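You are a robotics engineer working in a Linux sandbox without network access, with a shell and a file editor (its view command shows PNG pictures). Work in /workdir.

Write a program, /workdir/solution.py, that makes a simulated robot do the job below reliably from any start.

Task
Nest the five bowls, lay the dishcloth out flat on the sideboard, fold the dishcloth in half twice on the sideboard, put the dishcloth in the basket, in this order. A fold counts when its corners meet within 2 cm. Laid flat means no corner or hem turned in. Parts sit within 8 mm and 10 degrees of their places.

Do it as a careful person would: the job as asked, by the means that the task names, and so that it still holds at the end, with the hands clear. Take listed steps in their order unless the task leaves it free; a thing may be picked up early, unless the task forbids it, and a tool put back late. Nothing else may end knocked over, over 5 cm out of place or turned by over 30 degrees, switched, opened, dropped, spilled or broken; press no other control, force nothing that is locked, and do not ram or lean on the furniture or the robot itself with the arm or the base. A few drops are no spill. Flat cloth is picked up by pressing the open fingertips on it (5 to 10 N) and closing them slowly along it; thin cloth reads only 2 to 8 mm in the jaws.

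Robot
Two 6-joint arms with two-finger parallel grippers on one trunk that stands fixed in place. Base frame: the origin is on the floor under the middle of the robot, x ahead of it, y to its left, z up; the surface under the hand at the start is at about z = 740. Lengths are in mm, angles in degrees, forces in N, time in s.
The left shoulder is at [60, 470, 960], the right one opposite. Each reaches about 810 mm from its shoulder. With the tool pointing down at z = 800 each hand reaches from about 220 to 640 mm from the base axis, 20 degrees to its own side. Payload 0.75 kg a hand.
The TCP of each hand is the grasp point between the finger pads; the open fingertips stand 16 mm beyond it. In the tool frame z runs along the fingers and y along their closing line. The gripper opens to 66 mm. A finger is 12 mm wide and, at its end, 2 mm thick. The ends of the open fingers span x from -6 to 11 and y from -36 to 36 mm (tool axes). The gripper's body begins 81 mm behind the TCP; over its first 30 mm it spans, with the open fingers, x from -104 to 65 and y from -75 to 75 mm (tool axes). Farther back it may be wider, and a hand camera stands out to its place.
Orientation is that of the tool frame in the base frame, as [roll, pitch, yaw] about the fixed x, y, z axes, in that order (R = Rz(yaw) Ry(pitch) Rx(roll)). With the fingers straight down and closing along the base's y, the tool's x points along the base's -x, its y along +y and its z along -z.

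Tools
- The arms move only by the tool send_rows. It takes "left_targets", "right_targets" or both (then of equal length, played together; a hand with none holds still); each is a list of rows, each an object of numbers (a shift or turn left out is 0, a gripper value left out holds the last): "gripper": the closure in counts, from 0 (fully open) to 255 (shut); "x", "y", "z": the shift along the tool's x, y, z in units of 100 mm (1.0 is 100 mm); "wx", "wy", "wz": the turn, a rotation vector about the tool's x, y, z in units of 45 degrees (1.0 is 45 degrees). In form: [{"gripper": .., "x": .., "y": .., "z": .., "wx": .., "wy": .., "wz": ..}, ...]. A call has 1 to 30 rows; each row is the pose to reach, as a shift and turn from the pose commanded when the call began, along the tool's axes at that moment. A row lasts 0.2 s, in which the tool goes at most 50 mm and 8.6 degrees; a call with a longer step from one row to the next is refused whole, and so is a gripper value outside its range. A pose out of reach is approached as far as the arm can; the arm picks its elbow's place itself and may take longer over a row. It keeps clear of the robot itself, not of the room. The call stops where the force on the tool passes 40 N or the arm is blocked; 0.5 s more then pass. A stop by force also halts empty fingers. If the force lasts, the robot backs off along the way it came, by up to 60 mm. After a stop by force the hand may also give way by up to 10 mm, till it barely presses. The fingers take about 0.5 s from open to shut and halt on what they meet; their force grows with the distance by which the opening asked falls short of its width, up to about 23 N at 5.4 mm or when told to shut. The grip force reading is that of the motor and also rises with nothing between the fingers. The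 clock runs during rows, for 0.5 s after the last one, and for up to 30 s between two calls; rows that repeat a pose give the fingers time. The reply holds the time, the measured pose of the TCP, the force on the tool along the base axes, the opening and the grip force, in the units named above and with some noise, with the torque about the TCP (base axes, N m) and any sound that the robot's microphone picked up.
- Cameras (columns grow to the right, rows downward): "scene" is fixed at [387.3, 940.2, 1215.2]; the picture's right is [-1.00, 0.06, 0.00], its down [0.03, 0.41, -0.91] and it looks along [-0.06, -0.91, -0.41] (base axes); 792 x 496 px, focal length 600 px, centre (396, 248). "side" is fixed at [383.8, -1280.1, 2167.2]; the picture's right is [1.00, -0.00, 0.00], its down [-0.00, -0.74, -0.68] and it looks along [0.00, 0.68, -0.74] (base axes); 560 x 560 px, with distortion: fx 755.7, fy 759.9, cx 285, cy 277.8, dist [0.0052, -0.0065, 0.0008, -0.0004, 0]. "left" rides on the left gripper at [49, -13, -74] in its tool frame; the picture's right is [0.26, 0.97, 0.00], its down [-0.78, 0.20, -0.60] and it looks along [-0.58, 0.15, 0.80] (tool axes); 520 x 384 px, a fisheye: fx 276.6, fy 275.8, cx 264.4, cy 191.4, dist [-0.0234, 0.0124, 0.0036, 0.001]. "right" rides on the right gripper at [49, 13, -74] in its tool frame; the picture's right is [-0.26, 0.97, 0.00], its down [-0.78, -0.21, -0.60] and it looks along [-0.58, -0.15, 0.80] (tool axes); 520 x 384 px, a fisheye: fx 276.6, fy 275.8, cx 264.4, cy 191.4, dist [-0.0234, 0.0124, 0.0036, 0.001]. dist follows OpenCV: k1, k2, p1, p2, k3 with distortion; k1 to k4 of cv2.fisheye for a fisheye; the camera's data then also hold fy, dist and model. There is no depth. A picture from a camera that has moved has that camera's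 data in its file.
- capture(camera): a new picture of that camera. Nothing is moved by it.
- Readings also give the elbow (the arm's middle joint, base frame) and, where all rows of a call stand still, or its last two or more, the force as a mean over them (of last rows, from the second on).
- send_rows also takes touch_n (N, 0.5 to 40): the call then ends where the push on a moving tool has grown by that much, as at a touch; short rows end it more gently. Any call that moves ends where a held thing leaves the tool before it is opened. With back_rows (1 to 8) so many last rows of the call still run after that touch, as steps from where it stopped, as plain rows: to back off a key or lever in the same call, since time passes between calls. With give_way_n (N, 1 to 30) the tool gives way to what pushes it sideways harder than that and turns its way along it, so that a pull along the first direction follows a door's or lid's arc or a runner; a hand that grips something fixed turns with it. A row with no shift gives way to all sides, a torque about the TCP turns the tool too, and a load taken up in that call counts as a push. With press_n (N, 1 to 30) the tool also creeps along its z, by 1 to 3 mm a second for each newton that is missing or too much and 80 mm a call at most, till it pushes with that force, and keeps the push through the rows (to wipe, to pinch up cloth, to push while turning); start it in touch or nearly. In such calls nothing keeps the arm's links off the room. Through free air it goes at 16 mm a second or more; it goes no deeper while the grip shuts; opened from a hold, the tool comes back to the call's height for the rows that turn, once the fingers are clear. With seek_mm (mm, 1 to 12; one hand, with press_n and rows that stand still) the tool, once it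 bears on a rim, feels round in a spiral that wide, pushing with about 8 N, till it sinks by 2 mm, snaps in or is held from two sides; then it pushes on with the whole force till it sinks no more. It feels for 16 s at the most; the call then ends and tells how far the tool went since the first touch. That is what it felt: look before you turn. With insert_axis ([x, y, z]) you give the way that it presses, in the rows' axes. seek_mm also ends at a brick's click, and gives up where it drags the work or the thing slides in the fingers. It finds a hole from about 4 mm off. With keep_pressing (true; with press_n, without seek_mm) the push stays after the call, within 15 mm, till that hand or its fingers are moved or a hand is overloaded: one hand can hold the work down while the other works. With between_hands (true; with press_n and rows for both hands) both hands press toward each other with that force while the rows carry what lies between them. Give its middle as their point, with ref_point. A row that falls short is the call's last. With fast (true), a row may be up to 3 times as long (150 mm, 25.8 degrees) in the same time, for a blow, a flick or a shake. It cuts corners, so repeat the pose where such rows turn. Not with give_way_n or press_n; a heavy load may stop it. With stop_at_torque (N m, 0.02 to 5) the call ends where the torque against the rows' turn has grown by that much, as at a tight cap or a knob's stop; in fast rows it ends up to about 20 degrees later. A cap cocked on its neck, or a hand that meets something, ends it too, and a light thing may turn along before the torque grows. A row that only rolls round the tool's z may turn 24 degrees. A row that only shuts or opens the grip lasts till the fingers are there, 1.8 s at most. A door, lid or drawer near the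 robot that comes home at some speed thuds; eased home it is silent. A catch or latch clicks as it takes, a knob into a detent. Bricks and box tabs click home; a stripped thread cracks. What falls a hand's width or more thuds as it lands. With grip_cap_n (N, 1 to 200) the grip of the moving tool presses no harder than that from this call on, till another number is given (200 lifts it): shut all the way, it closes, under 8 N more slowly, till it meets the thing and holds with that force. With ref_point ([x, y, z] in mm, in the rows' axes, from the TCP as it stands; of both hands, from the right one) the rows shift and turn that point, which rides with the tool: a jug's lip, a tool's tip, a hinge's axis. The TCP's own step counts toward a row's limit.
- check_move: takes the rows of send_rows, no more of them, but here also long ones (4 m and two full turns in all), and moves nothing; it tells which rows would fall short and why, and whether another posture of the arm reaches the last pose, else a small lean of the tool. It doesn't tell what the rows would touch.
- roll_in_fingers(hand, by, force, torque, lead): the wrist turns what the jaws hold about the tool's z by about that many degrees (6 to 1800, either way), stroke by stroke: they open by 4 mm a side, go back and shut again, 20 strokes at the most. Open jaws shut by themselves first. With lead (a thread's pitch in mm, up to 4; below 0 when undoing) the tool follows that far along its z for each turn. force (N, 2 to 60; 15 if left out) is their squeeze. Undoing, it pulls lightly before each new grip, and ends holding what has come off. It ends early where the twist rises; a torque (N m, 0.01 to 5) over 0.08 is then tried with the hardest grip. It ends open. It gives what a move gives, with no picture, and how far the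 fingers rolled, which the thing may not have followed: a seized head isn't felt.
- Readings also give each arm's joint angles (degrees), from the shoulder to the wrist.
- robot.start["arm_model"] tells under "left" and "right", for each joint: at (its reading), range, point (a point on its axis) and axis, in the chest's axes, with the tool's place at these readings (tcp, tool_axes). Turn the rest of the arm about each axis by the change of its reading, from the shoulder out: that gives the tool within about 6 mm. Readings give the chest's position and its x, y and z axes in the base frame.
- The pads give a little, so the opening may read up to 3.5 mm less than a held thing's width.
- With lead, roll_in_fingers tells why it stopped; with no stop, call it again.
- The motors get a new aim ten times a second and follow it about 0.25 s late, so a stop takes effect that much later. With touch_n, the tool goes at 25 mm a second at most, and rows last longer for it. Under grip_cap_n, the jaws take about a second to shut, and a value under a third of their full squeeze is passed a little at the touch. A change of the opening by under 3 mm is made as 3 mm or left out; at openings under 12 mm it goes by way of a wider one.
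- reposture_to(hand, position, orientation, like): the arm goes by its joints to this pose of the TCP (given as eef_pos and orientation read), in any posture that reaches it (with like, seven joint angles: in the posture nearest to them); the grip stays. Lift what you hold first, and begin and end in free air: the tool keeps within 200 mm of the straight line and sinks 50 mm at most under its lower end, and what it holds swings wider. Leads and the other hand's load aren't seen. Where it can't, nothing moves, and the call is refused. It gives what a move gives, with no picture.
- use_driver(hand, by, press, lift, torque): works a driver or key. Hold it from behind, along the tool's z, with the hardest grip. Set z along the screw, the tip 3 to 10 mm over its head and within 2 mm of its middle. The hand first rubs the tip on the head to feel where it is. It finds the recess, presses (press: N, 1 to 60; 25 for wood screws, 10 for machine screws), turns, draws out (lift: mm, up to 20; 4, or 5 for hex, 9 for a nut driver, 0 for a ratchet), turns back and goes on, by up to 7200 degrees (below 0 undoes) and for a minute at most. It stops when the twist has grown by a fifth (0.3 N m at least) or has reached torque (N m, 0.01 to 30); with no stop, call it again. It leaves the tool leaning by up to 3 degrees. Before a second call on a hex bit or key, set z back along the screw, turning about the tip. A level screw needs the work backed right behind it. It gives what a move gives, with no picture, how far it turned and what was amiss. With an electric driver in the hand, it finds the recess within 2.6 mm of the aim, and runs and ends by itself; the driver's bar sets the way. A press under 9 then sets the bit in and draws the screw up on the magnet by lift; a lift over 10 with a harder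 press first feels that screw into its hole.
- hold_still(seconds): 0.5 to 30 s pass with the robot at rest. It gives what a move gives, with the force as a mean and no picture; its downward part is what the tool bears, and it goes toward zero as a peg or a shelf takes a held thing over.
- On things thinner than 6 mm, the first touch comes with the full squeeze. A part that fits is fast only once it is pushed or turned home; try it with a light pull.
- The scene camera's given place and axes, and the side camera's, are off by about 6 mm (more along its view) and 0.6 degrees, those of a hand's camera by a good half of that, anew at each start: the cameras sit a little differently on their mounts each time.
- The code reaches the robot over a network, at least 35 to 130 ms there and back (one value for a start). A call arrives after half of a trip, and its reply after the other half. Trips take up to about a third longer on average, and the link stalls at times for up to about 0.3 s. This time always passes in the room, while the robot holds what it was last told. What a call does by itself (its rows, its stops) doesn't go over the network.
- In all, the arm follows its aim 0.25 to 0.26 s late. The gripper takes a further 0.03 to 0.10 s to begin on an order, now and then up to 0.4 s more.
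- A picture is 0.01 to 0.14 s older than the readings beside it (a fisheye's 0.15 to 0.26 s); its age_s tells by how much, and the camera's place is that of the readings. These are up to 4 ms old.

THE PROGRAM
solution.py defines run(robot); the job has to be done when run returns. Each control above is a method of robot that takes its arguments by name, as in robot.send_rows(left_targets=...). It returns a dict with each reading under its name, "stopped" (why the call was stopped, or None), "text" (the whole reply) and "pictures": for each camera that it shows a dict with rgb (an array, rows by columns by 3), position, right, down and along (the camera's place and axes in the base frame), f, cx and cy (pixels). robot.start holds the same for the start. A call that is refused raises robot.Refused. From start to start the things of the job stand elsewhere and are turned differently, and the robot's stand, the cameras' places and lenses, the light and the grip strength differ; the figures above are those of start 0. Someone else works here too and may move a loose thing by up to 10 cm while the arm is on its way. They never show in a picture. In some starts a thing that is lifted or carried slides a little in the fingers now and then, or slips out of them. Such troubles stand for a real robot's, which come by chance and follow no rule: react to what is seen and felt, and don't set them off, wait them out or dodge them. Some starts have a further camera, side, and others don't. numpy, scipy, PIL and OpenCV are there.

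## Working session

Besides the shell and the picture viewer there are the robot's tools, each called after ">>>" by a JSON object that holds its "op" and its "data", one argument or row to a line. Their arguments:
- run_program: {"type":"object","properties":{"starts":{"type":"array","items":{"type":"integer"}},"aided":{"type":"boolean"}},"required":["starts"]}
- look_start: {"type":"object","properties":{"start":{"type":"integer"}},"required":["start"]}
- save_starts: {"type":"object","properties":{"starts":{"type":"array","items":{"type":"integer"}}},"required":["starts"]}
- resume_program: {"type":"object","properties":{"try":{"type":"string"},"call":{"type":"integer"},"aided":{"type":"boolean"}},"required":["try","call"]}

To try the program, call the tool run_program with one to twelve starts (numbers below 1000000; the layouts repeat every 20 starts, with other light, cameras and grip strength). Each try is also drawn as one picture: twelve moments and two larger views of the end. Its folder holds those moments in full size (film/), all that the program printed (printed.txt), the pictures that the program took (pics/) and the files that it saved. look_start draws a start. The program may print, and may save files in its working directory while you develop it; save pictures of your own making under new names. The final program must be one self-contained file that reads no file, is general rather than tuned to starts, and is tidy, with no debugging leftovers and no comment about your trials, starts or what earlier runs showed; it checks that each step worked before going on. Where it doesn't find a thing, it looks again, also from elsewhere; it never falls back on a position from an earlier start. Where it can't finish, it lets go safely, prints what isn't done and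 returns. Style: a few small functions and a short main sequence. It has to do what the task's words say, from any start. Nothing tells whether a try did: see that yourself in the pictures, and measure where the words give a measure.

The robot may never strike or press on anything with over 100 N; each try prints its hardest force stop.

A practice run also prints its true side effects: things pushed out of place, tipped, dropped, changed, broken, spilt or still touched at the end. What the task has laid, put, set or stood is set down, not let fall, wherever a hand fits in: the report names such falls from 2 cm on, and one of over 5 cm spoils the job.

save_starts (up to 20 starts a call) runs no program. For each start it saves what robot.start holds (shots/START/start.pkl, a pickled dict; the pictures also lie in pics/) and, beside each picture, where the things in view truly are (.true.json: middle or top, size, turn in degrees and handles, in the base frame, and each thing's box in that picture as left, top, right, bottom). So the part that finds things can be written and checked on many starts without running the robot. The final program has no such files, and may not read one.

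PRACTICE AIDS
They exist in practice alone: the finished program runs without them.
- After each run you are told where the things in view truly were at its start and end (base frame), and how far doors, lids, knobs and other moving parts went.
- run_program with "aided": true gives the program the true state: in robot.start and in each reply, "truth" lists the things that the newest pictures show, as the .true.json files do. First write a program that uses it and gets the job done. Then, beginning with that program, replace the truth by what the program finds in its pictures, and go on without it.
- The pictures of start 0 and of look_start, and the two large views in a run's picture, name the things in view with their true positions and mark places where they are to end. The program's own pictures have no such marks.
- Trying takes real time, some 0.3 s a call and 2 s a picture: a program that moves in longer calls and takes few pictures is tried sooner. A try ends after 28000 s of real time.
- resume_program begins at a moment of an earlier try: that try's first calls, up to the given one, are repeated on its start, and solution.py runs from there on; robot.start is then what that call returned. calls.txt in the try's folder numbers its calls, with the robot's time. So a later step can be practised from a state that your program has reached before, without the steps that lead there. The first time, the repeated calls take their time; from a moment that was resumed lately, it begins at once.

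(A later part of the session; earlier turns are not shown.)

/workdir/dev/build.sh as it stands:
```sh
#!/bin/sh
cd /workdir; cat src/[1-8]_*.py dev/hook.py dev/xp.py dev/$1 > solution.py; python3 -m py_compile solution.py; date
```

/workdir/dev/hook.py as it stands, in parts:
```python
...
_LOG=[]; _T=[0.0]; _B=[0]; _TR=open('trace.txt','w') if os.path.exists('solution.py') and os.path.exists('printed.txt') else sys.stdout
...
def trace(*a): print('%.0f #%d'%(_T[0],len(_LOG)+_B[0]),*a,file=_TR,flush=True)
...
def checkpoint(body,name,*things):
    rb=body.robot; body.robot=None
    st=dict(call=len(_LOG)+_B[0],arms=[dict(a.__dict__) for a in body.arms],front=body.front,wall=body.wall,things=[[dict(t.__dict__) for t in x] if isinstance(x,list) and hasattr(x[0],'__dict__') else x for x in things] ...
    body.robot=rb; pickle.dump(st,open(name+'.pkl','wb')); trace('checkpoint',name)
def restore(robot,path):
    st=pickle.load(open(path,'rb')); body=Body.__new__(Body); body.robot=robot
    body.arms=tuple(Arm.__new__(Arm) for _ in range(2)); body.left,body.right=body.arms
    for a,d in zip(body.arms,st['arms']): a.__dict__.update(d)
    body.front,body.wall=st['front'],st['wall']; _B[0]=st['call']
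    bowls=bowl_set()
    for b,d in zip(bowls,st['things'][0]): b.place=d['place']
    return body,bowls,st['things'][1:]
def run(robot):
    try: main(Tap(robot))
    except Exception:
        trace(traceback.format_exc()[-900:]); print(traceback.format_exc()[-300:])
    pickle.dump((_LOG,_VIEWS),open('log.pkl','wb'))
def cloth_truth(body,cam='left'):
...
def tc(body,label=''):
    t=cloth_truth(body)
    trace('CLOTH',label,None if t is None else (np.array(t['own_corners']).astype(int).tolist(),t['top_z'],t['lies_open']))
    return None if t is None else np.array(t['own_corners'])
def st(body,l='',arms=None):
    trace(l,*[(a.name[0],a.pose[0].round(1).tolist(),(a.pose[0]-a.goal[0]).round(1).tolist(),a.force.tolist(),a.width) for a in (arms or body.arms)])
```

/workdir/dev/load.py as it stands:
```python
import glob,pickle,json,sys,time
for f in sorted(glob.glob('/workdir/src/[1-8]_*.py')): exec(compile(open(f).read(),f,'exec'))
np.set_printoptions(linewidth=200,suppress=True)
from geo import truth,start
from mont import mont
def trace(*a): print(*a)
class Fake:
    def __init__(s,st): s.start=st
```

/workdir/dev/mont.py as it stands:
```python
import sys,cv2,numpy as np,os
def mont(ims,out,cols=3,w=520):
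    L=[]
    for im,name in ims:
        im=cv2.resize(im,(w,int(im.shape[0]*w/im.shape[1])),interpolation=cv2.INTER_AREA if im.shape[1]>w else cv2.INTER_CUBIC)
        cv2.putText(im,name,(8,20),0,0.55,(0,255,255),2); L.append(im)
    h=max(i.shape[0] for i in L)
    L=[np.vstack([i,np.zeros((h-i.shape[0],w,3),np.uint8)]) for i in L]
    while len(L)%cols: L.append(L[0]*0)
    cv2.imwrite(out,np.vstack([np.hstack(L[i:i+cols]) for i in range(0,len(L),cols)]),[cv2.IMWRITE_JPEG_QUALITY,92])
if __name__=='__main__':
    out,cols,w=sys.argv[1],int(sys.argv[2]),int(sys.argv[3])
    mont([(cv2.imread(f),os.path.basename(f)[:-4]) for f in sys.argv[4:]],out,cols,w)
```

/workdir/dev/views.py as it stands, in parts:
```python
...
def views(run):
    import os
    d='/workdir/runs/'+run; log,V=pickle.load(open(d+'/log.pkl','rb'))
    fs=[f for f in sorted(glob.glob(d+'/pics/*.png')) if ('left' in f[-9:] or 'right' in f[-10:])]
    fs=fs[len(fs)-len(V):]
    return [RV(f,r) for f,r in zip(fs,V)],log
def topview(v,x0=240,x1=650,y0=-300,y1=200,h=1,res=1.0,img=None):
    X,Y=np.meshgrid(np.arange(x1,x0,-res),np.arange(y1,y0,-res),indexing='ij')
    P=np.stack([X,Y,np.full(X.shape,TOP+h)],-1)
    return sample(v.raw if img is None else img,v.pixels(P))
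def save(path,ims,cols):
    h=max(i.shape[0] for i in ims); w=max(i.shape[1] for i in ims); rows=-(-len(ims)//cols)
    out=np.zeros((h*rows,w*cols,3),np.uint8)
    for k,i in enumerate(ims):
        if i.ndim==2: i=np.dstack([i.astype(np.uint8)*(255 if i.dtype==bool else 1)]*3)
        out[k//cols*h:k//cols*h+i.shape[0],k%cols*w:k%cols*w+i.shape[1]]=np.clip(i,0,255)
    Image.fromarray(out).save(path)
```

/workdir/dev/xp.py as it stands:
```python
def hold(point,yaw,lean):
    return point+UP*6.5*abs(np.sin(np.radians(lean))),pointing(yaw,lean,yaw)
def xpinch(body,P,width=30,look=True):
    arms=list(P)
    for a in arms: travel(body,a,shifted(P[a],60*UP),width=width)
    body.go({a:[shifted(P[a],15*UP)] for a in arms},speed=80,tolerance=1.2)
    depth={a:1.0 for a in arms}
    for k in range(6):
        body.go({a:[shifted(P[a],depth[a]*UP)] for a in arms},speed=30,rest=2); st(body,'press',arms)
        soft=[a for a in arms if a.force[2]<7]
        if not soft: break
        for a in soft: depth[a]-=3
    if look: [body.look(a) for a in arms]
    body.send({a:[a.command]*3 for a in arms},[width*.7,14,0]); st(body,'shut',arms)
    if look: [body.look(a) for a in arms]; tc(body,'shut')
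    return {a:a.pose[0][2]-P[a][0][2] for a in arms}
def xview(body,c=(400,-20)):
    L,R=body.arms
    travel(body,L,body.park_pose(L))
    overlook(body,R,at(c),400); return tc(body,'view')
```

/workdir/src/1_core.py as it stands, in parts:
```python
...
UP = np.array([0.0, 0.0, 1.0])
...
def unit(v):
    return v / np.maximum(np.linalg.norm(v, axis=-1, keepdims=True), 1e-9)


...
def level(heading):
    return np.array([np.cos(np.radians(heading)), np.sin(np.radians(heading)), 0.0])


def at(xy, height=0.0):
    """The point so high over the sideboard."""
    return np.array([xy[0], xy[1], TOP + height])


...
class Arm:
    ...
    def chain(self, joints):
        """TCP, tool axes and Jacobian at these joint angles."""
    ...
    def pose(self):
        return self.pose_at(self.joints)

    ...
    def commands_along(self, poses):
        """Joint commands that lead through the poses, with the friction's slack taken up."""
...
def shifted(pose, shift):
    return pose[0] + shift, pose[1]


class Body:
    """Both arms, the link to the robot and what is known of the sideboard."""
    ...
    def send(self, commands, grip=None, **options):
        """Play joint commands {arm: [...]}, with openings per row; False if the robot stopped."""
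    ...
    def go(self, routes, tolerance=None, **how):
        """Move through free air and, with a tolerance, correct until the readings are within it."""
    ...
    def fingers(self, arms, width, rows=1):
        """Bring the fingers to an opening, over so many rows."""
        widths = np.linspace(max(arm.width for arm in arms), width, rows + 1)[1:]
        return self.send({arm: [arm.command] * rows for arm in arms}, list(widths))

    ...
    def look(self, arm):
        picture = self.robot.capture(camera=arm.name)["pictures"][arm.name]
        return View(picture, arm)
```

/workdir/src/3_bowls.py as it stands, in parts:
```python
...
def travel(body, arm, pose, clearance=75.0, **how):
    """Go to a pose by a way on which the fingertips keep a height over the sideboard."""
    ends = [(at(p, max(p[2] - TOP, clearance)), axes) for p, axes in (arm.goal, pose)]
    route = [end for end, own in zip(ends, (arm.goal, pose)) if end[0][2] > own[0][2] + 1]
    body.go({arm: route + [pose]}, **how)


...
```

View /workdir/v/a.png

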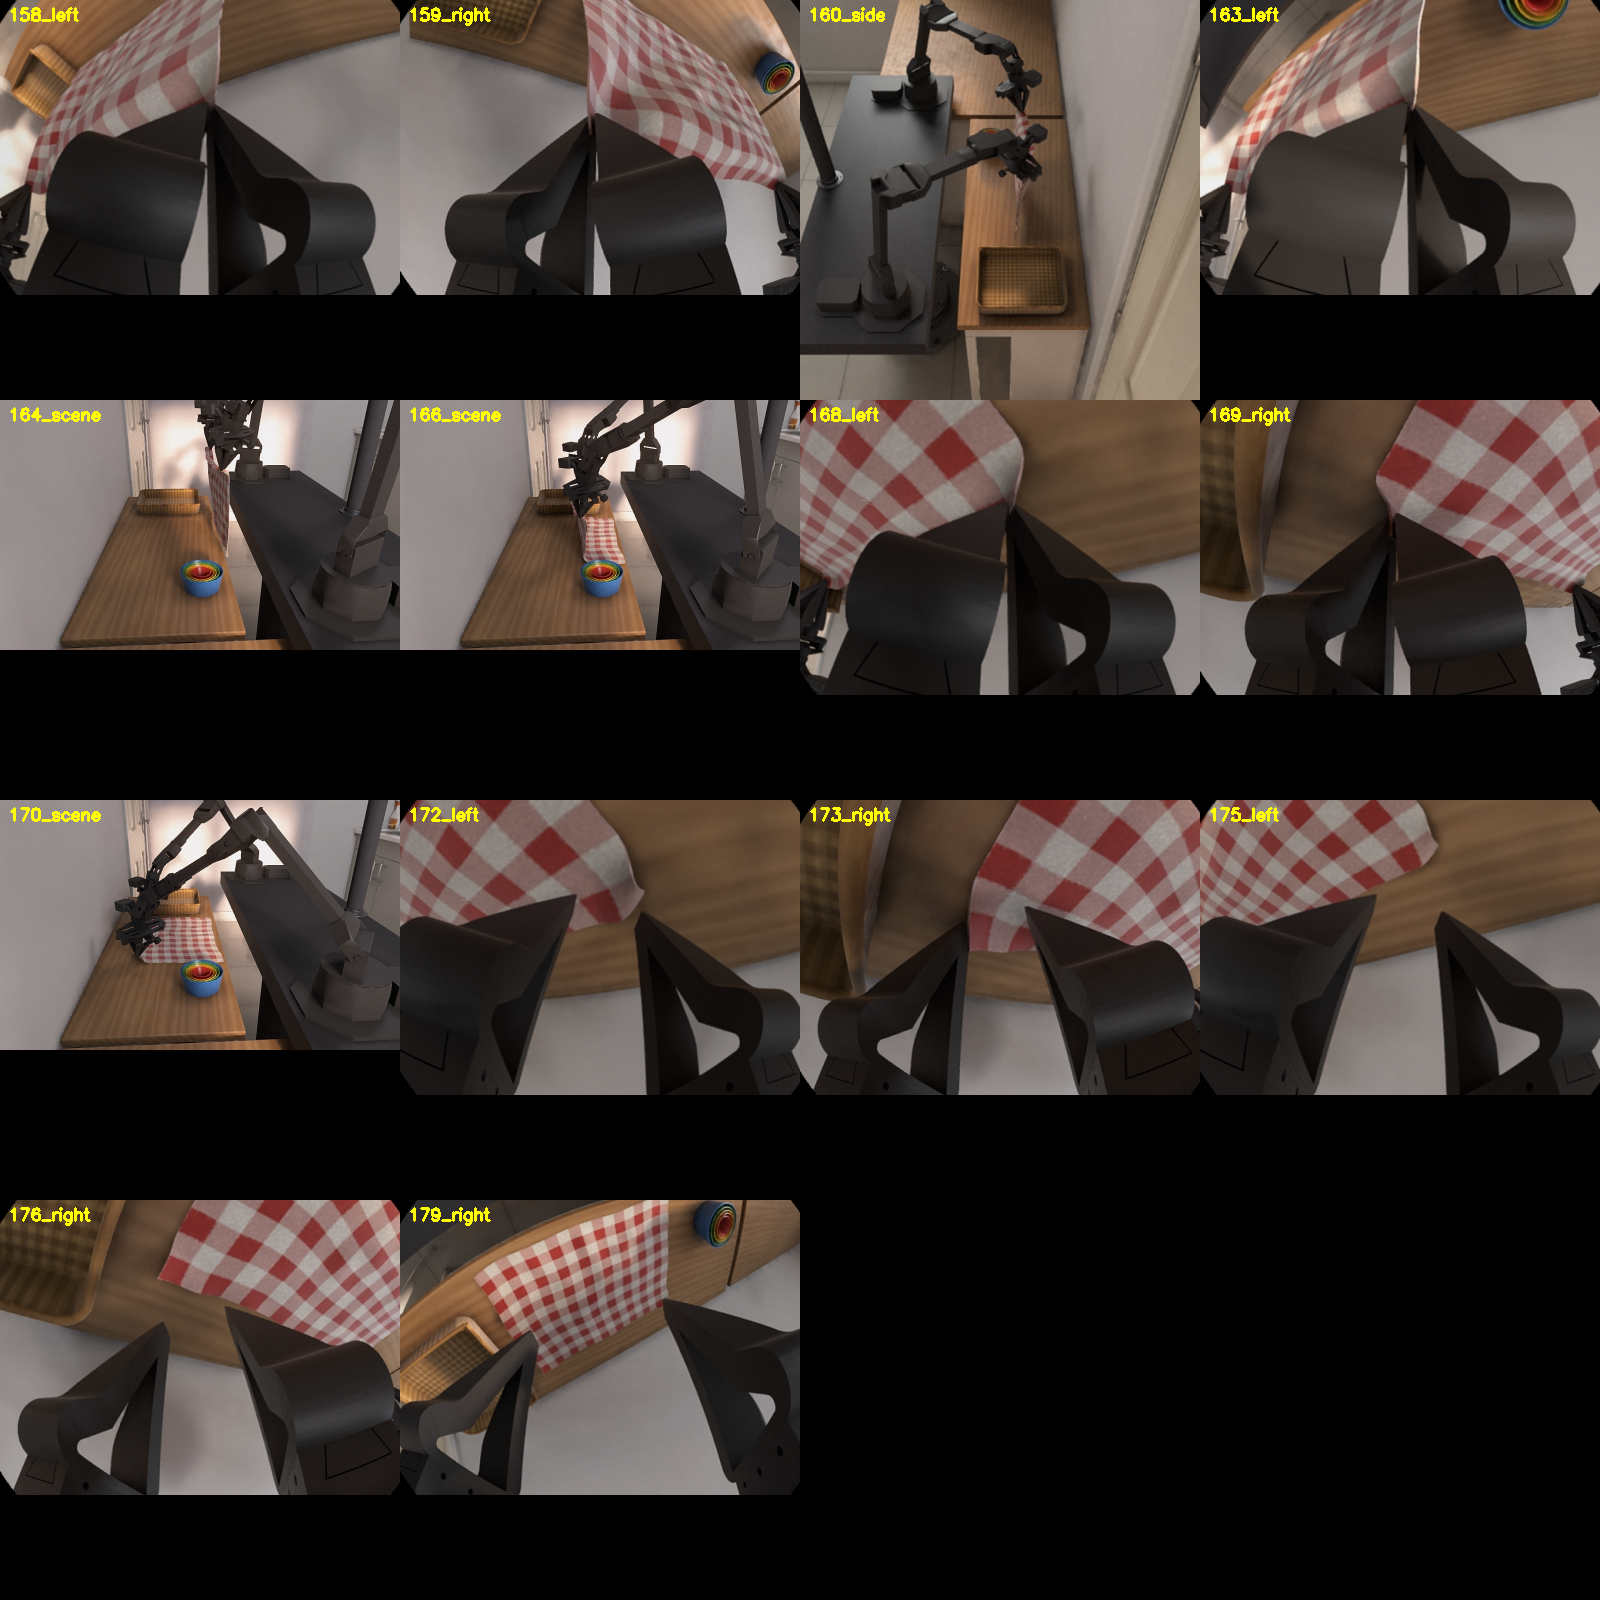

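```bash
cd /workdir/dev; python3 -c "
from views import *
V,log=views('007_start0')
v=V[-1]
im=topview(v,230,580,-250,190,res=0.55).copy()
for c in [[259, 150, 744], [269, -208, 741], [540, -208, 754], [528, 140, 741]]: cv2.circle(im,(int((190-c[1])/.55),int((580-c[0])/.55)),4,(0,255,0),1)
save('../v/a.png',[im,cv2.resize(V[-3].raw,None,fx=1.5,fy=1.5),cv2.resize(V[-2].raw,None,fx=1.5,fy=1.5),cv2.resize(V[-5].raw,None,fx=1.5,fy=1.5)],2)
"
```

```text
(no output)
```

View /workdir/v/a.png

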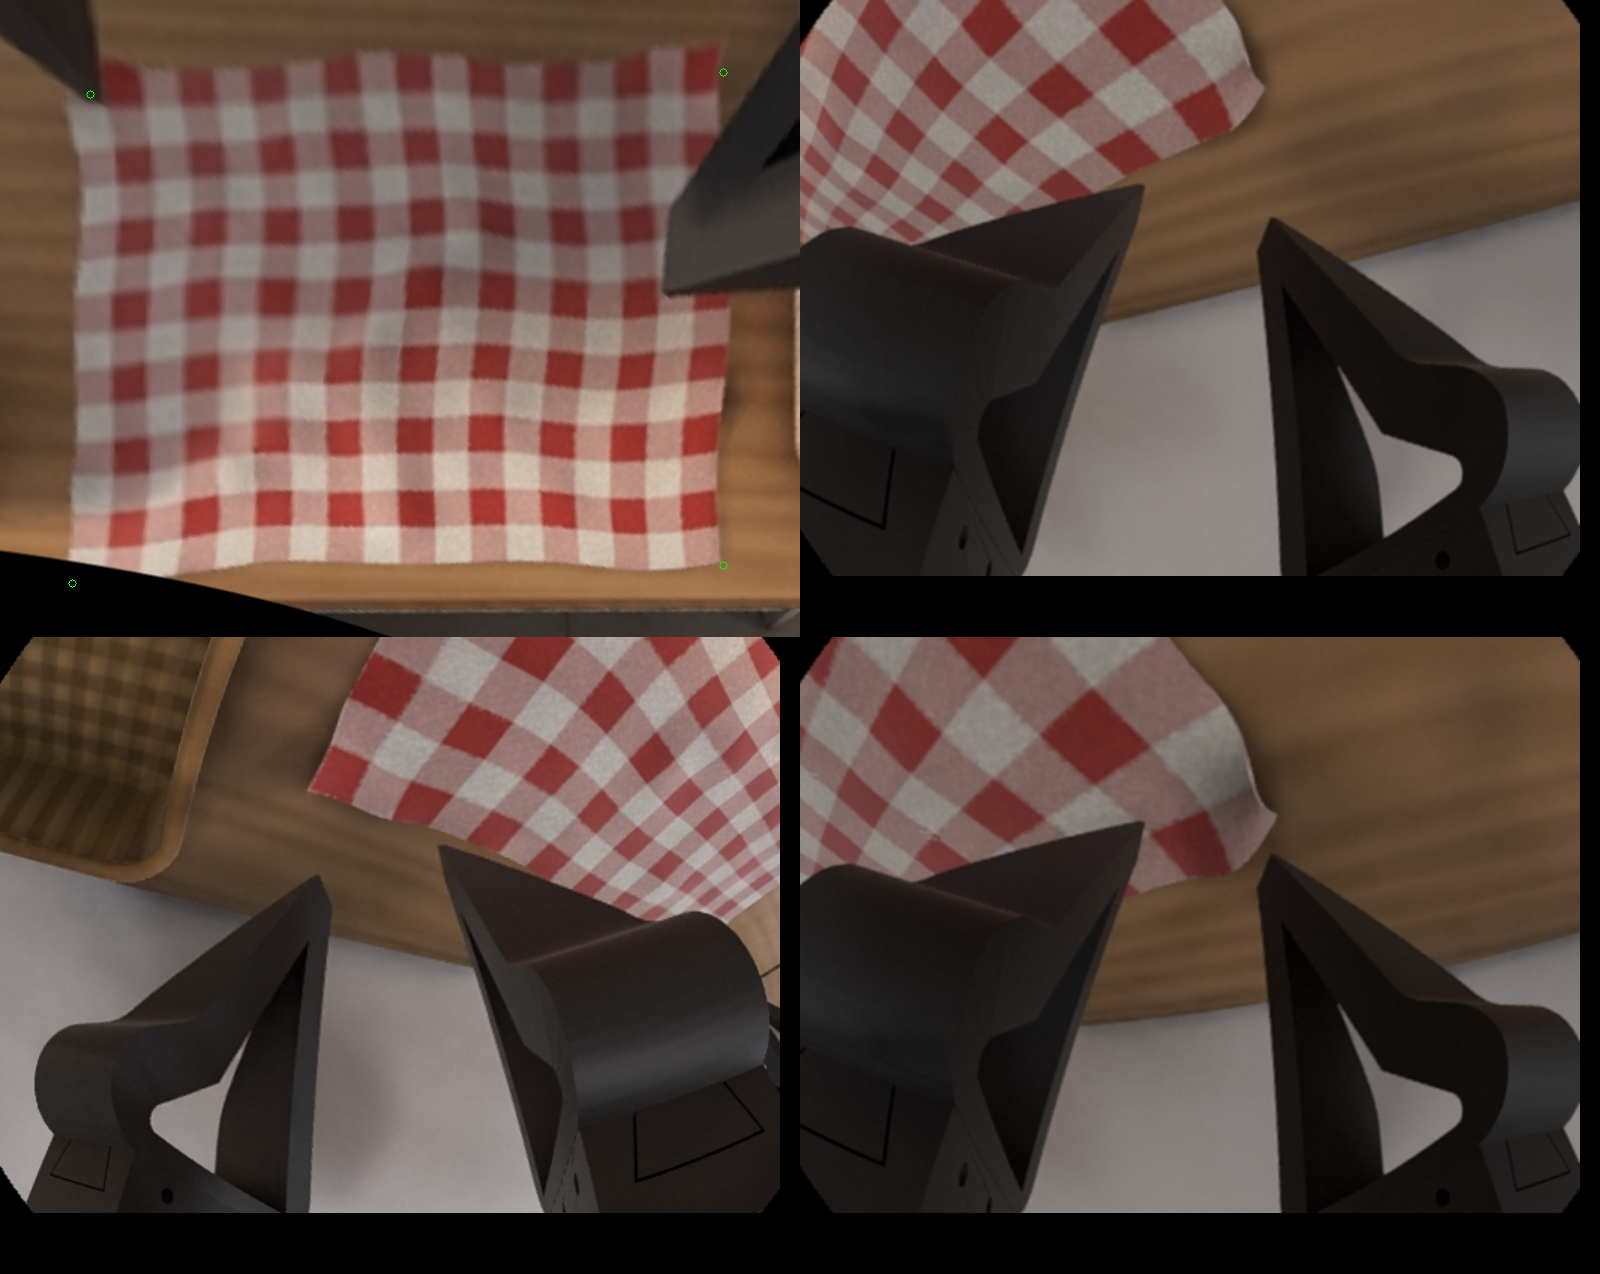

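```bash
cd /workdir
cat >> dev/xp.py <<'E'
def route(*ws): return {a:[w[a] for w in ws] for a in ws[0]}
def xfold1(body,C,endyaw=135,endlean=15,apex=115,inset=22):
    L,R=body.arms
    far={L:C[3],R:C[2]}; near={L:C[0],R:C[1]}
    P={a:hold(at(far[a])-level(45*a.side)*13,-45*a.side,25) for a in (L,R)}
    dz=xpinch(body,P,look=False)
    mid=(near[L]+near[R])/2; along=unit((near[L]-near[R])*[1,1,0]); out=np.cross(along,UP)
    d=inset*.707
    def both(s,h,yaw,lean,w=180-d-2): return {a:hold(at(mid+out*s+along*a.side*w,h),-yaw*a.side,lean) for a in (L,R)}
    body.go({a:[shifted(P[a],20*UP-10*out)] for a in (L,R)},speed=60)
    body.go(route(both(215,65,55,25),both(140,apex,80,20)),speed=80); body.look(L); body.robot.capture(camera='scene');tc(body,'apex')
    body.go(route(both(70,70,(80+endyaw)/2,endlean),both(d+8,25,endyaw,endlean),both(d,12,endyaw,endlean)),speed=70,tolerance=1.5); st(body,'laid'); body.look(L); body.look(R);body.robot.capture(camera='scene'); tc(body)
    body.fingers([L,R],30); body.look(L); body.look(R); tc(body,'open')
    body.go({a:[shifted(a.goal,60*UP)] for a in (L,R)},speed=80);body.look(L); body.look(R); tc(body)
E
cat > dev/m5.py <<'E'
def main(robot):
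    body,bowls,_=restore(robot,'/workdir/runs/007_start0/flat.pkl')
    L,R=body.arms
    C=np.array([[259, 150, 744], [269, -208, 741], [540, -208, 754], [528, 140, 741]])+[1,2,0]
    xfold1(body,C,110,15)
    xview(body,(340,-30))
    checkpoint(body,'fold1',bowls)
E
sh dev/build.sh m5.py
```

```text
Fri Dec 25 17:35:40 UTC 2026
```

>>> {"op": "resume_program", "data": {
  "try": "007_start0",
  "call": 150,
  "aided": true
}}

```text
start 0: the program ran to its end; ended at 253 s after 27 calls; force stops 0; side effects: none; picture: runs/008_start0/film.png
truly, at the start (base frame, mm): blue prep bowl middle [337.0, 271.0, 765.0], turned -92.0 degrees; green prep bowl middle [542.0, 370.0, 763.0], turned -90.0 degrees; yellow prep bowl middle [436.0, 351.0, 761.0], turned -90.0 degrees; orange prep bowl middle [562.0, 136.0, 759.0], turned -85.0 degrees; red prep bowl middle [501.0, 243.0, 757.0], turned -108.0 degrees; dishcloth middle [417.0, -28.0, 753.0], its own corners [[337.0, 77.0, 741.0], [332.0, -116.0, 741.0], [520.0, -131.0, 751.0], [513.0, 60.0, 741.0]], 40% lying open; sideboard top [448.0, -30.0, 740.0], turned 90.0 degrees; cloth basket top [440.0, -355.0, 744.0], turned -90.0 degrees; basket middle [440.0, -355.0, 762.0], turned -90.0 degrees
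truly, at the end (base frame, mm): blue prep bowl middle [335.0, 269.0, 765.0], turned -91.0 degrees; green prep bowl middle [337.0, 272.0, 767.0], turned -76.0 degrees; yellow prep bowl middle [338.0, 277.0, 769.0], turned -93.0 degrees; orange prep bowl middle [337.0, 279.0, 771.0], turned -154.0 degrees; red prep bowl middle [336.0, 275.0, 773.0], turned -116.0 degrees; dishcloth middle [325.0, -19.0, 743.0], its own corners [[250.0, 159.0, 744.0], [286.0, -196.0, 741.0], [263.0, -199.0, 741.0], [267.0, 135.0, 751.0]], 53% lying open; sideboard top [448.0, -30.0, 740.0], turned 90.0 degrees; cloth basket top [440.0, -355.0, 744.0], turned -90.0 degrees; basket middle [440.0, -355.0, 762.0], turned -90.0 degrees
```

```bash
cd /workdir && cat runs/008_start0/trace.txt | cut -c1-260; python3 dev/mont.py v/a.png 4 400 $(ls runs/008_start0/pics/*.png | tail -10)
```

```text
218 #156 press ('l', [520.1, 131.6, 746.9], [0.4, -1.2, 3.1], [-6.8, 4.1, 5.7], 30.0) ('r', [535.2, -193.5, 752.5], [3.4, 3.3, 8.8], [-5.7, -0.4, 9.5], 29.4)
219 #157 press ('l', [521.7, 130.7, 746.7], [1.9, -2.1, 6.0], [-6.2, 4.3, 8.2], 30.0) ('r', [535.4, -193.3, 752.2], [3.6, 3.5, 8.5], [-4.2, -0.7, 8.3], 29.4)
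230 #158 shut ('l', [523.7, 128.5, 746.8], [3.9, -4.3, 6.0], [-2.0, -0.5, 6.8], 2.9) ('r', [536.2, -194.4, 748.0], [4.4, 2.4, 4.3], [-3.5, -1.2, 4.9], 1.7)
234 #162 CLOTH apex ([[252, 159, 743], [283, -198, 741], [407, -191, 862], [401, 135, 848]], 862.0, 0.57)
240 #165 laid ('l', [275.3, 136.4, 753.4], [-0.7, 0.5, -0.3], [1.3, -1.3, 2.3], 1.7) ('r', [285.4, -188.4, 753.6], [0.3, 0.5, -0.1], [-5.3, -3.0, 1.9], 1.7)
240 #168 CLOTH  ([[250, 159, 744], [286, -196, 741], [284, -192, 759], [275, 133, 747]], 759.0, 0.52)
242 #171 CLOTH open ([[250, 159, 744], [286, -196, 741], [270, -196, 757], [271, 131, 751]], 758.0, 0.53)
244 #174 CLOTH  ([[250, 159, 744], [286, -196, 741], [263, -199, 741], [267, 135, 751]], 758.0, 0.53)
253 #177 CLOTH view ([[250, 159, 744], [286, -196, 741], [263, -199, 741], [267, 135, 751]], 758.0, 0.53)
253 #177 checkpoint fold1
```

View /workdir/v/a.png

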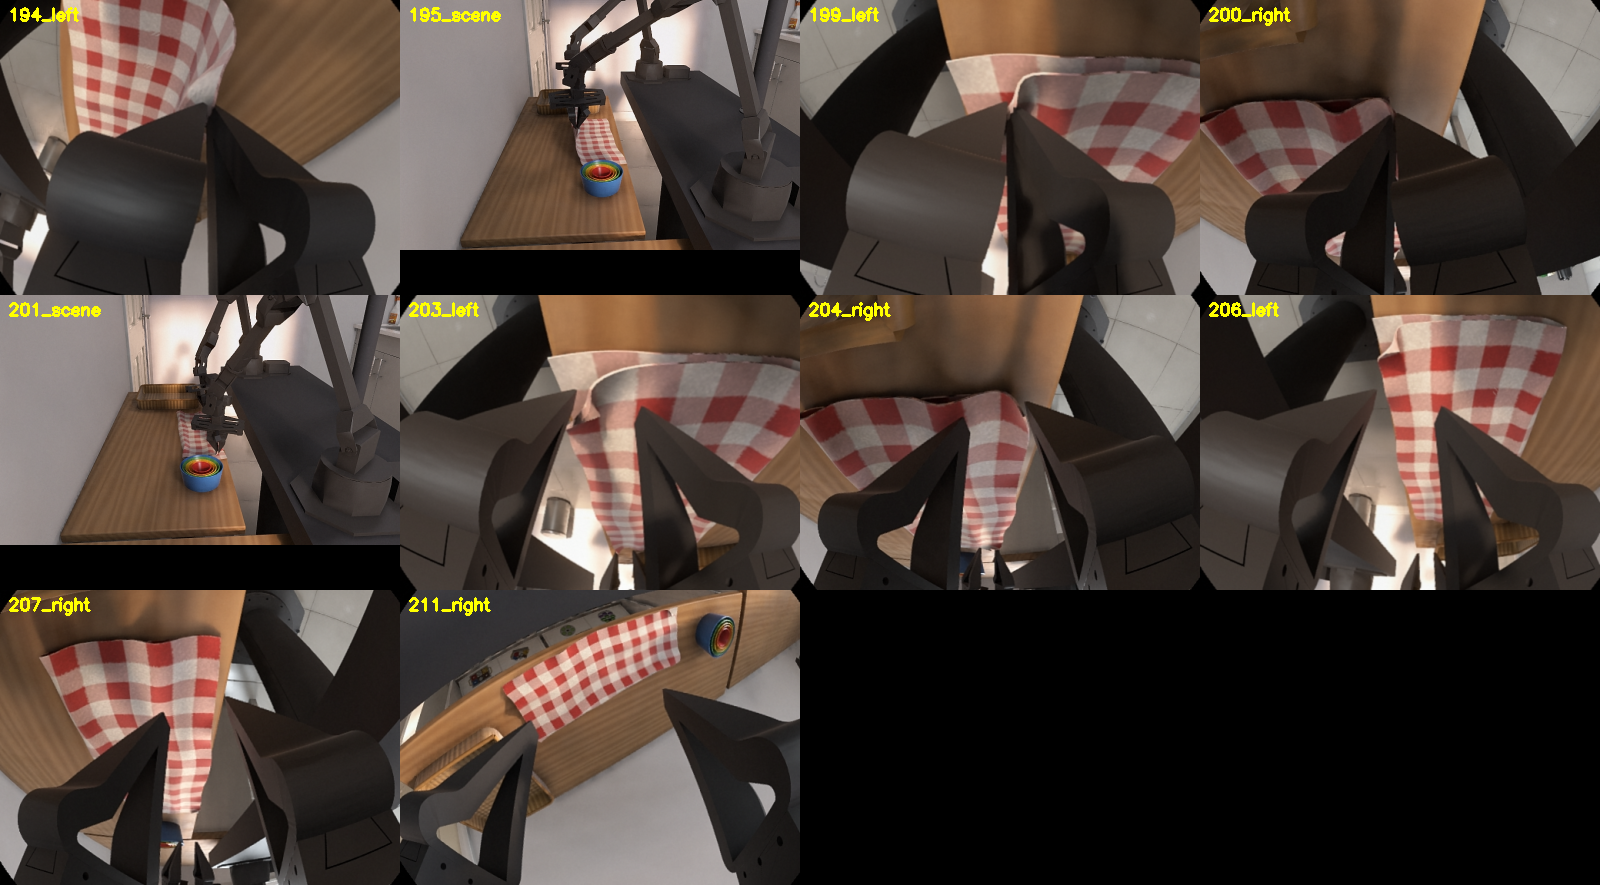

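```bash
cd /workdir/dev; cat > tlog.py <<'E'
import pickle,sys,numpy as np
log,V=pickle.load(open('/workdir/runs/%s/log.pkl'%sys.argv[1],'rb'))
last=None
for i,(n,k,r) in enumerate(log):
    t=[t for t in r.get('truth',[]) if t['name']=='dishcloth']
    s=(np.array(t[0]['own_corners']).astype(int).tolist(),t[0]['top_z']) if t else None
    if s!=last: print(i+1,n,r.get('t'),s)
    last=s
E
python3 tlog.py 008_start0
```

```text
1 send_rows 209.8 ([[259, 150, 744], [269, -208, 741], [540, -208, 754], [528, 140, 741]], 754.0)
6 send_rows 217.8 ([[259, 150, 744], [269, -208, 741], [540, -207, 753], [529, 140, 741]], 753.0)
7 send_rows 219.1 ([[259, 150, 744], [269, -208, 741], [540, -207, 753], [531, 139, 741]], 753.0)
8 send_rows 230.1 ([[271, 156, 743], [275, -201, 741], [530, -200, 751], [523, 125, 741]], 754.0)
9 send_rows 231.5 ([[271, 156, 743], [275, -202, 741], [515, -202, 764], [508, 129, 751]], 764.0)
10 send_rows 234.3 ([[252, 159, 743], [283, -198, 741], [407, -191, 862], [401, 135, 848]], 862.0)
13 send_rows 237.9 ([[252, 159, 744], [285, -194, 741], [285, -190, 762], [278, 132, 748]], 774.0)
14 send_rows 238.9 ([[251, 159, 744], [285, -196, 741], [282, -193, 759], [275, 133, 747]], 759.0)
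15 send_rows 240.0 ([[250, 159, 744], [286, -196, 741], [284, -192, 759], [275, 133, 747]], 759.0)
19 send_rows 242.3 ([[250, 159, 744], [286, -196, 741], [271, -196, 757], [271, 131, 751]], 758.0)
20 capture None ([[250, 159, 744], [286, -196, 741], [270, -196, 757], [271, 131, 751]], 758.0)
22 send_rows 244.1 ([[250, 159, 744], [286, -196, 741], [263, -199, 741], [267, 135, 751]], 758.0)
```

```bash
cd /workdir && cat >> dev/xp.py <<'E'
def xtouch(body,P,force=6):
    arms=list(P); depth={a:3.0 for a in arms}
    for k in range(7):
        body.go({a:[shifted(P[a],depth[a]*UP)] for a in arms},speed=30,rest=2)
        soft=[a for a in arms if a.force[2]<force]
        if not soft: break
        for a in soft: depth[a]-=3
    st(body,'touch',arms); return depth
E
cat > dev/m6.py <<'E'
def main(robot):
    body,bowls,_=restore(robot,'/workdir/runs/007_start0/flat.pkl')
    L,R=body.arms
    C={L:np.array([530,142,740.]),R:np.array([542,-206,740.])}
    def at_(k,h): return {a:hold(C[a]-level(45*a.side)*k+UP*h,-45*a.side,15) for a in (L,R)}
    P=at_(8,0)
    for a in (L,R): travel(body,a,shifted(P[a],60*UP),width=0)
    body.go({a:[shifted(P[a],20*UP)] for a in (L,R)},speed=80,tolerance=1.2); tc(body,'above')
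    xtouch(body,P); tc(body,'pressed'); body.look(L); body.look(R)
    z={a:a.pose[0][2]-P[a][0][2] for a in (L,R)}; trace(z.values())
    body.go({a:[shifted(P[a],50*UP)] for a in (L,R)},speed=50,width=None); tc(body,'lifted');body.fingers([L,R],50); body.look(L); body.look(R); body.fingers([L,R],0)
    body.go(route(at_(45,25),at_(45,8)),speed=50,tolerance=1.0); st(body); tc(body,'start')
    body.go(route(at_(15,8)),speed=40); st(body); tc(body,'half')
    body.go(route(at_(-15,8)),speed=40); st(body); tc(body,'stroked')
    body.go(route(at_(10,60)),speed=50,width=50); tc(body,'lifted'); body.look(L); body.look(R)
    robot.hold_still(seconds=20); tc(body,'waited')
E
sh dev/build.sh m6.py
```

```text
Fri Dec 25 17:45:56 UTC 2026
```

>>> {"op": "resume_program", "data": {
  "try": "007_start0",
  "call": 150,
  "aided": true
}}

```text
start 0: the program ran to its end; ended at 263 s after 31 calls; force stops 0; side effects: none; picture: runs/009_start0/film.png
truly, at the start (base frame, mm): blue prep bowl middle [337.0, 271.0, 765.0], turned -92.0 degrees; green prep bowl middle [542.0, 370.0, 763.0], turned -90.0 degrees; yellow prep bowl middle [436.0, 351.0, 761.0], turned -90.0 degrees; orange prep bowl middle [562.0, 136.0, 759.0], turned -85.0 degrees; red prep bowl middle [501.0, 243.0, 757.0], turned -108.0 degrees; dishcloth middle [417.0, -28.0, 753.0], its own corners [[337.0, 77.0, 741.0], [332.0, -116.0, 741.0], [520.0, -131.0, 751.0], [513.0, 60.0, 741.0]], 40% lying open; sideboard top [448.0, -30.0, 740.0], turned 90.0 degrees; cloth basket top [440.0, -355.0, 744.0], turned -90.0 degrees; basket middle [440.0, -355.0, 762.0], turned -90.0 degrees
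truly, at the end (base frame, mm): blue prep bowl middle [335.0, 269.0, 765.0], turned -91.0 degrees; green prep bowl middle [337.0, 272.0, 767.0], turned -76.0 degrees; yellow prep bowl middle [338.0, 277.0, 769.0], turned -93.0 degrees; orange prep bowl middle [337.0, 279.0, 771.0], turned -154.0 degrees; red prep bowl middle [336.0, 275.0, 773.0], turned -116.0 degrees; dishcloth middle [406.0, -33.0, 741.0], its own corners [[259.0, 150.0, 744.0], [269.0, -208.0, 741.0], [543.0, -210.0, 745.0], [528.0, 138.0, 741.0]], 100% lying open; sideboard top [448.0, -30.0, 740.0], turned 90.0 degrees; cloth basket top [447.0, -369.0, 744.0], turned -95.0 degrees; basket middle [447.0, -369.0, 762.0], turned -95.0 degrees
```

```bash
cd /workdir && cat runs/009_start0/trace.txt | cut -c1-260; python3 dev/mont.py v/a.png 3 520 $(ls runs/009_start0/pics/*.png | tail -6)
```

```text
219 #158 CLOTH above ([[259, 150, 744], [269, -208, 741], [540, -208, 754], [528, 140, 741]], 754.0, 1.0)
224 #162 touch ('l', [529.5, 132.2, 745.7], [5.2, -4.1, 10.1], [-2.9, 1.4, 9.7], 0.0) ('r', [538.0, -199.9, 747.0], [1.7, 0.4, 8.3], [-4.3, -2.3, 6.6], 0.0)
224 #162 CLOTH pressed ([[259, 150, 744], [269, -208, 741], [544, -209, 740], [537, 142, 741]], 745.0, 1.0)
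224 #164 dict_values([np.float64(4.0519032588208574), np.float64(5.302455852997241)])
227 #165 CLOTH lifted ([[259, 150, 744], [269, -208, 741], [543, -209, 746], [533, 144, 741]], 746.0, 1.0)
237 #175  ('l', [498.9, 110.2, 750.1], [0.7, 0.0, 0.4], [6.0, -4.6, -1.4], 0.0) ('r', [507.3, -175.9, 747.4], [-2.9, -1.7, -2.3], [0.9, 1.1, -3.2], 0.0)
237 #175 CLOTH start ([[259, 150, 744], [269, -208, 741], [543, -209, 746], [533, 144, 741]], 746.0, 1.0)
239 #176  ('l', [518.4, 130.7, 748.8], [-1.0, -0.7, -0.9], [-7.5, 5.5, 1.9], 0.0) ('r', [530.8, -195.1, 749.9], [-0.6, 0.2, 0.2], [-7.0, -3.8, 2.0], 0.0)
239 #176 CLOTH half ([[259, 150, 744], [269, -208, 741], [543, -209, 746], [533, 144, 741]], 746.0, 1.0)
240 #177  ('l', [540.0, 151.7, 748.5], [-0.6, -0.9, -1.2], [-8.9, 4.3, 1.2], 0.0) ('r', [551.5, -215.7, 750.6], [-1.1, 0.9, 0.9], [-8.4, -1.8, 2.9], 0.0)
240 #177 CLOTH stroked ([[259, 150, 744], [269, -208, 741], [543, -210, 745], [534, 144, 741]], 746.0, 1.0)
242 #178 CLOTH lifted ([[259, 150, 744], [269, -208, 741], [543, -210, 745], [528, 138, 741]], 751.0, 1.0)
263 #181 CLOTH waited ([[259, 150, 744], [269, -208, 741], [543, -210, 745], [528, 138, 741]], 751.0, 1.0)
```

View /workdir/v/a.png

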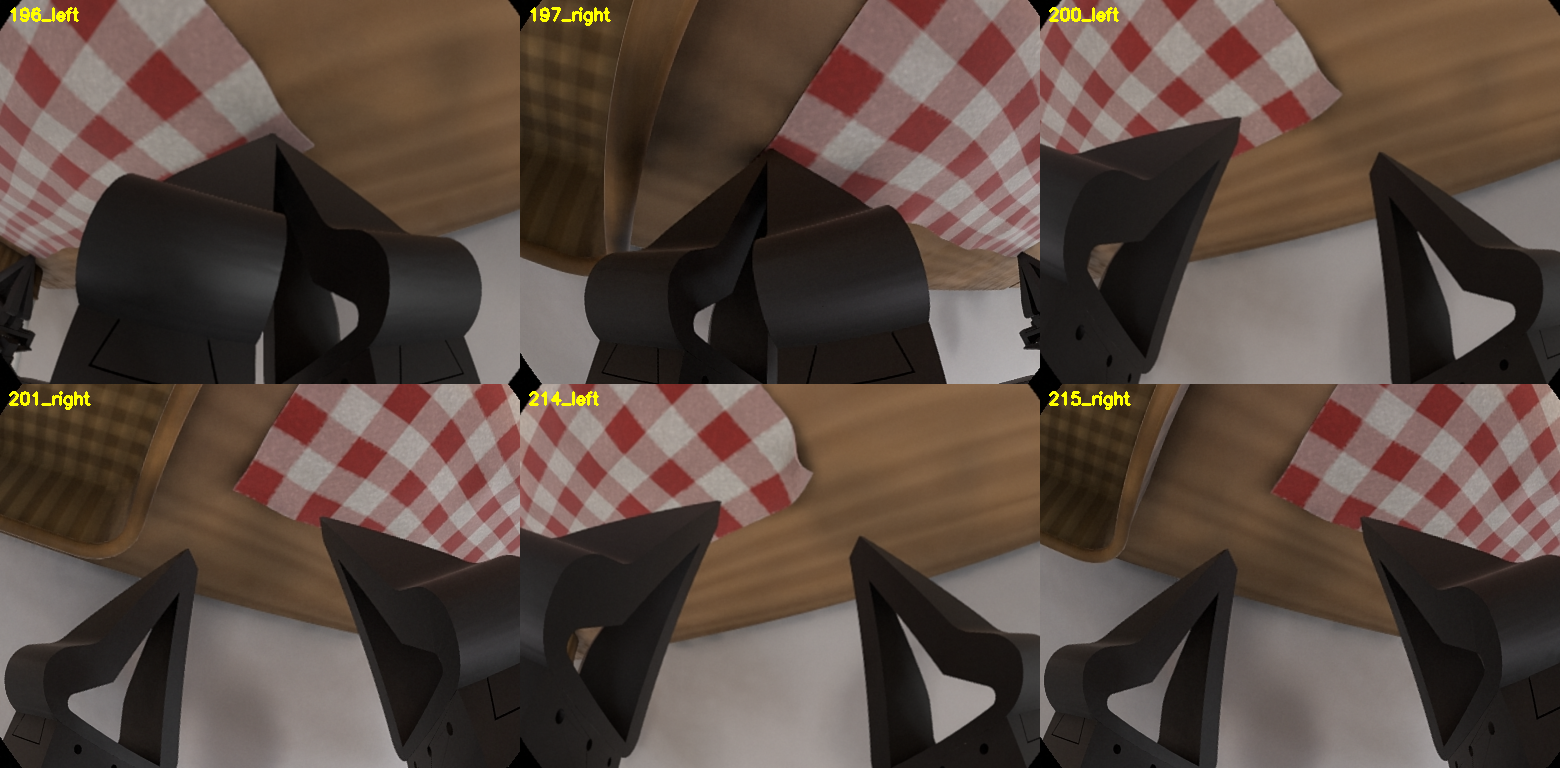

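```bash
cd /workdir
cat >> dev/hook.py <<'E'
_CMD=[]
_send=Body.send
def _send2(self,commands,grip=None,**o):
    r=_send(self,commands,grip,**o)
    rep=_LOG[-1][2]
    for a in commands: _CMD.append((len(_LOG)+_B[0],a.name,a.command,a.aim,a.joints,a.force,np.array(rep[a.name+'_moment']),a.chain(a.joints)[2]))
    return r
Body.send=_send2
E
sed -i "s/pickle.dump((_LOG,_VIEWS),open('log.pkl','wb'))/pickle.dump((_LOG,_VIEWS),open('log.pkl','wb')); pickle.dump(_CMD,open('cmd.pkl','wb'))/" dev/hook.py
cat > dev/m7.py <<'E'
def main(robot):
    body,bowls,_=restore(robot,'/workdir/runs/007_start0/flat.pkl')
    L,R=body.arms; arms=(L,R)
    body.look(R)
    for width in (20,26,16):
        T=tc(body,'before %d'%width)
        C={L:at(T[3])+[2,2,0],R:at(T[2])+[2,2,0]}
        def at_(k,h): return {a:hold(C[a]-level(45*a.side)*k+UP*h,-45*a.side,15) for a in arms}
        P=at_(width/2-3,0)
        for a in arms: travel(body,a,shifted(P[a],60*UP),width=width)
        body.go({a:[shifted(P[a],20*UP)] for a in arms},speed=80,tolerance=1.2)
        depth=xtouch(body,P); tc(body,'pressed'); body.look(L); body.look(R)
        n=int((width-12)/3)+1
        ws=list(np.linspace(width,12,n+1)[1:])+[0]*5
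        sh=list(np.linspace(0,(width-2)/2,n+3)[1:])+[(width-2)/2]*3
        plans={a:a.commands_along([shifted(a.goal,-level(45*a.side)*s) for s in sh]) for a in arms}
        for a in arms: a.aim,a.lead=plans[a][1:]
        body.send({a:plans[a][0] for a in arms},ws); st(body,'shut'); tc(body,'shut')
        body.go(route(at_(width-4,35)),speed=50); st(body,'up'); tc(body,'up'); body.look(L); body.look(R)
        body.go(route(at_(width-4,8)),speed=50)
        body.fingers(arms,20)
        body.go({a:[shifted(a.goal,30*UP)] for a in arms},speed=50); tc(body,'released')
        body.fingers(arms,0)
        P=at_(10,0)
        body.go(route(at_(10,25)),speed=50,tolerance=1.5); xtouch(body,P)
        body.go({a:[shifted(a.goal,60*UP)] for a in arms},speed=50)
E
sh dev/build.sh m7.py
```

```text
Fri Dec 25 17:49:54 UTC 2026
```

>>> {"op": "resume_program", "data": {
  "try": "007_start0",
  "call": 150,
  "aided": true
}}

```text
start 0: the program ran to its end; ended at 305 s after 82 calls; force stops 0; side effects: none; picture: runs/010_start0/film.png
truly, at the start (base frame, mm): blue prep bowl middle [337.0, 271.0, 765.0], turned -92.0 degrees; green prep bowl middle [542.0, 370.0, 763.0], turned -90.0 degrees; yellow prep bowl middle [436.0, 351.0, 761.0], turned -90.0 degrees; orange prep bowl middle [562.0, 136.0, 759.0], turned -85.0 degrees; red prep bowl middle [501.0, 243.0, 757.0], turned -108.0 degrees; dishcloth middle [417.0, -28.0, 753.0], its own corners [[337.0, 77.0, 741.0], [332.0, -116.0, 741.0], [520.0, -131.0, 751.0], [513.0, 60.0, 741.0]], 40% lying open; sideboard top [448.0, -30.0, 740.0], turned 90.0 degrees; cloth basket top [440.0, -355.0, 744.0], turned -90.0 degrees; basket middle [440.0, -355.0, 762.0], turned -90.0 degrees
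truly, at the end (base frame, mm): blue prep bowl middle [335.0, 269.0, 765.0], turned -91.0 degrees; green prep bowl middle [337.0, 272.0, 767.0], turned -76.0 degrees; yellow prep bowl middle [338.0, 277.0, 769.0], turned -93.0 degrees; orange prep bowl middle [337.0, 279.0, 771.0], turned -154.0 degrees; red prep bowl middle [336.0, 275.0, 773.0], turned -116.0 degrees; dishcloth middle [425.0, -32.0, 741.0], its own corners [[277.0, 149.0, 743.0], [291.0, -210.0, 741.0], [562.0, -204.0, 747.0], [550.0, 146.0, 741.0]], 100% lying open; sideboard top [448.0, -30.0, 740.0], turned 90.0 degrees; cloth basket top [440.0, -355.0, 744.0], turned -90.0 degrees; basket middle [440.0, -355.0, 762.0], turned -90.0 degrees
```

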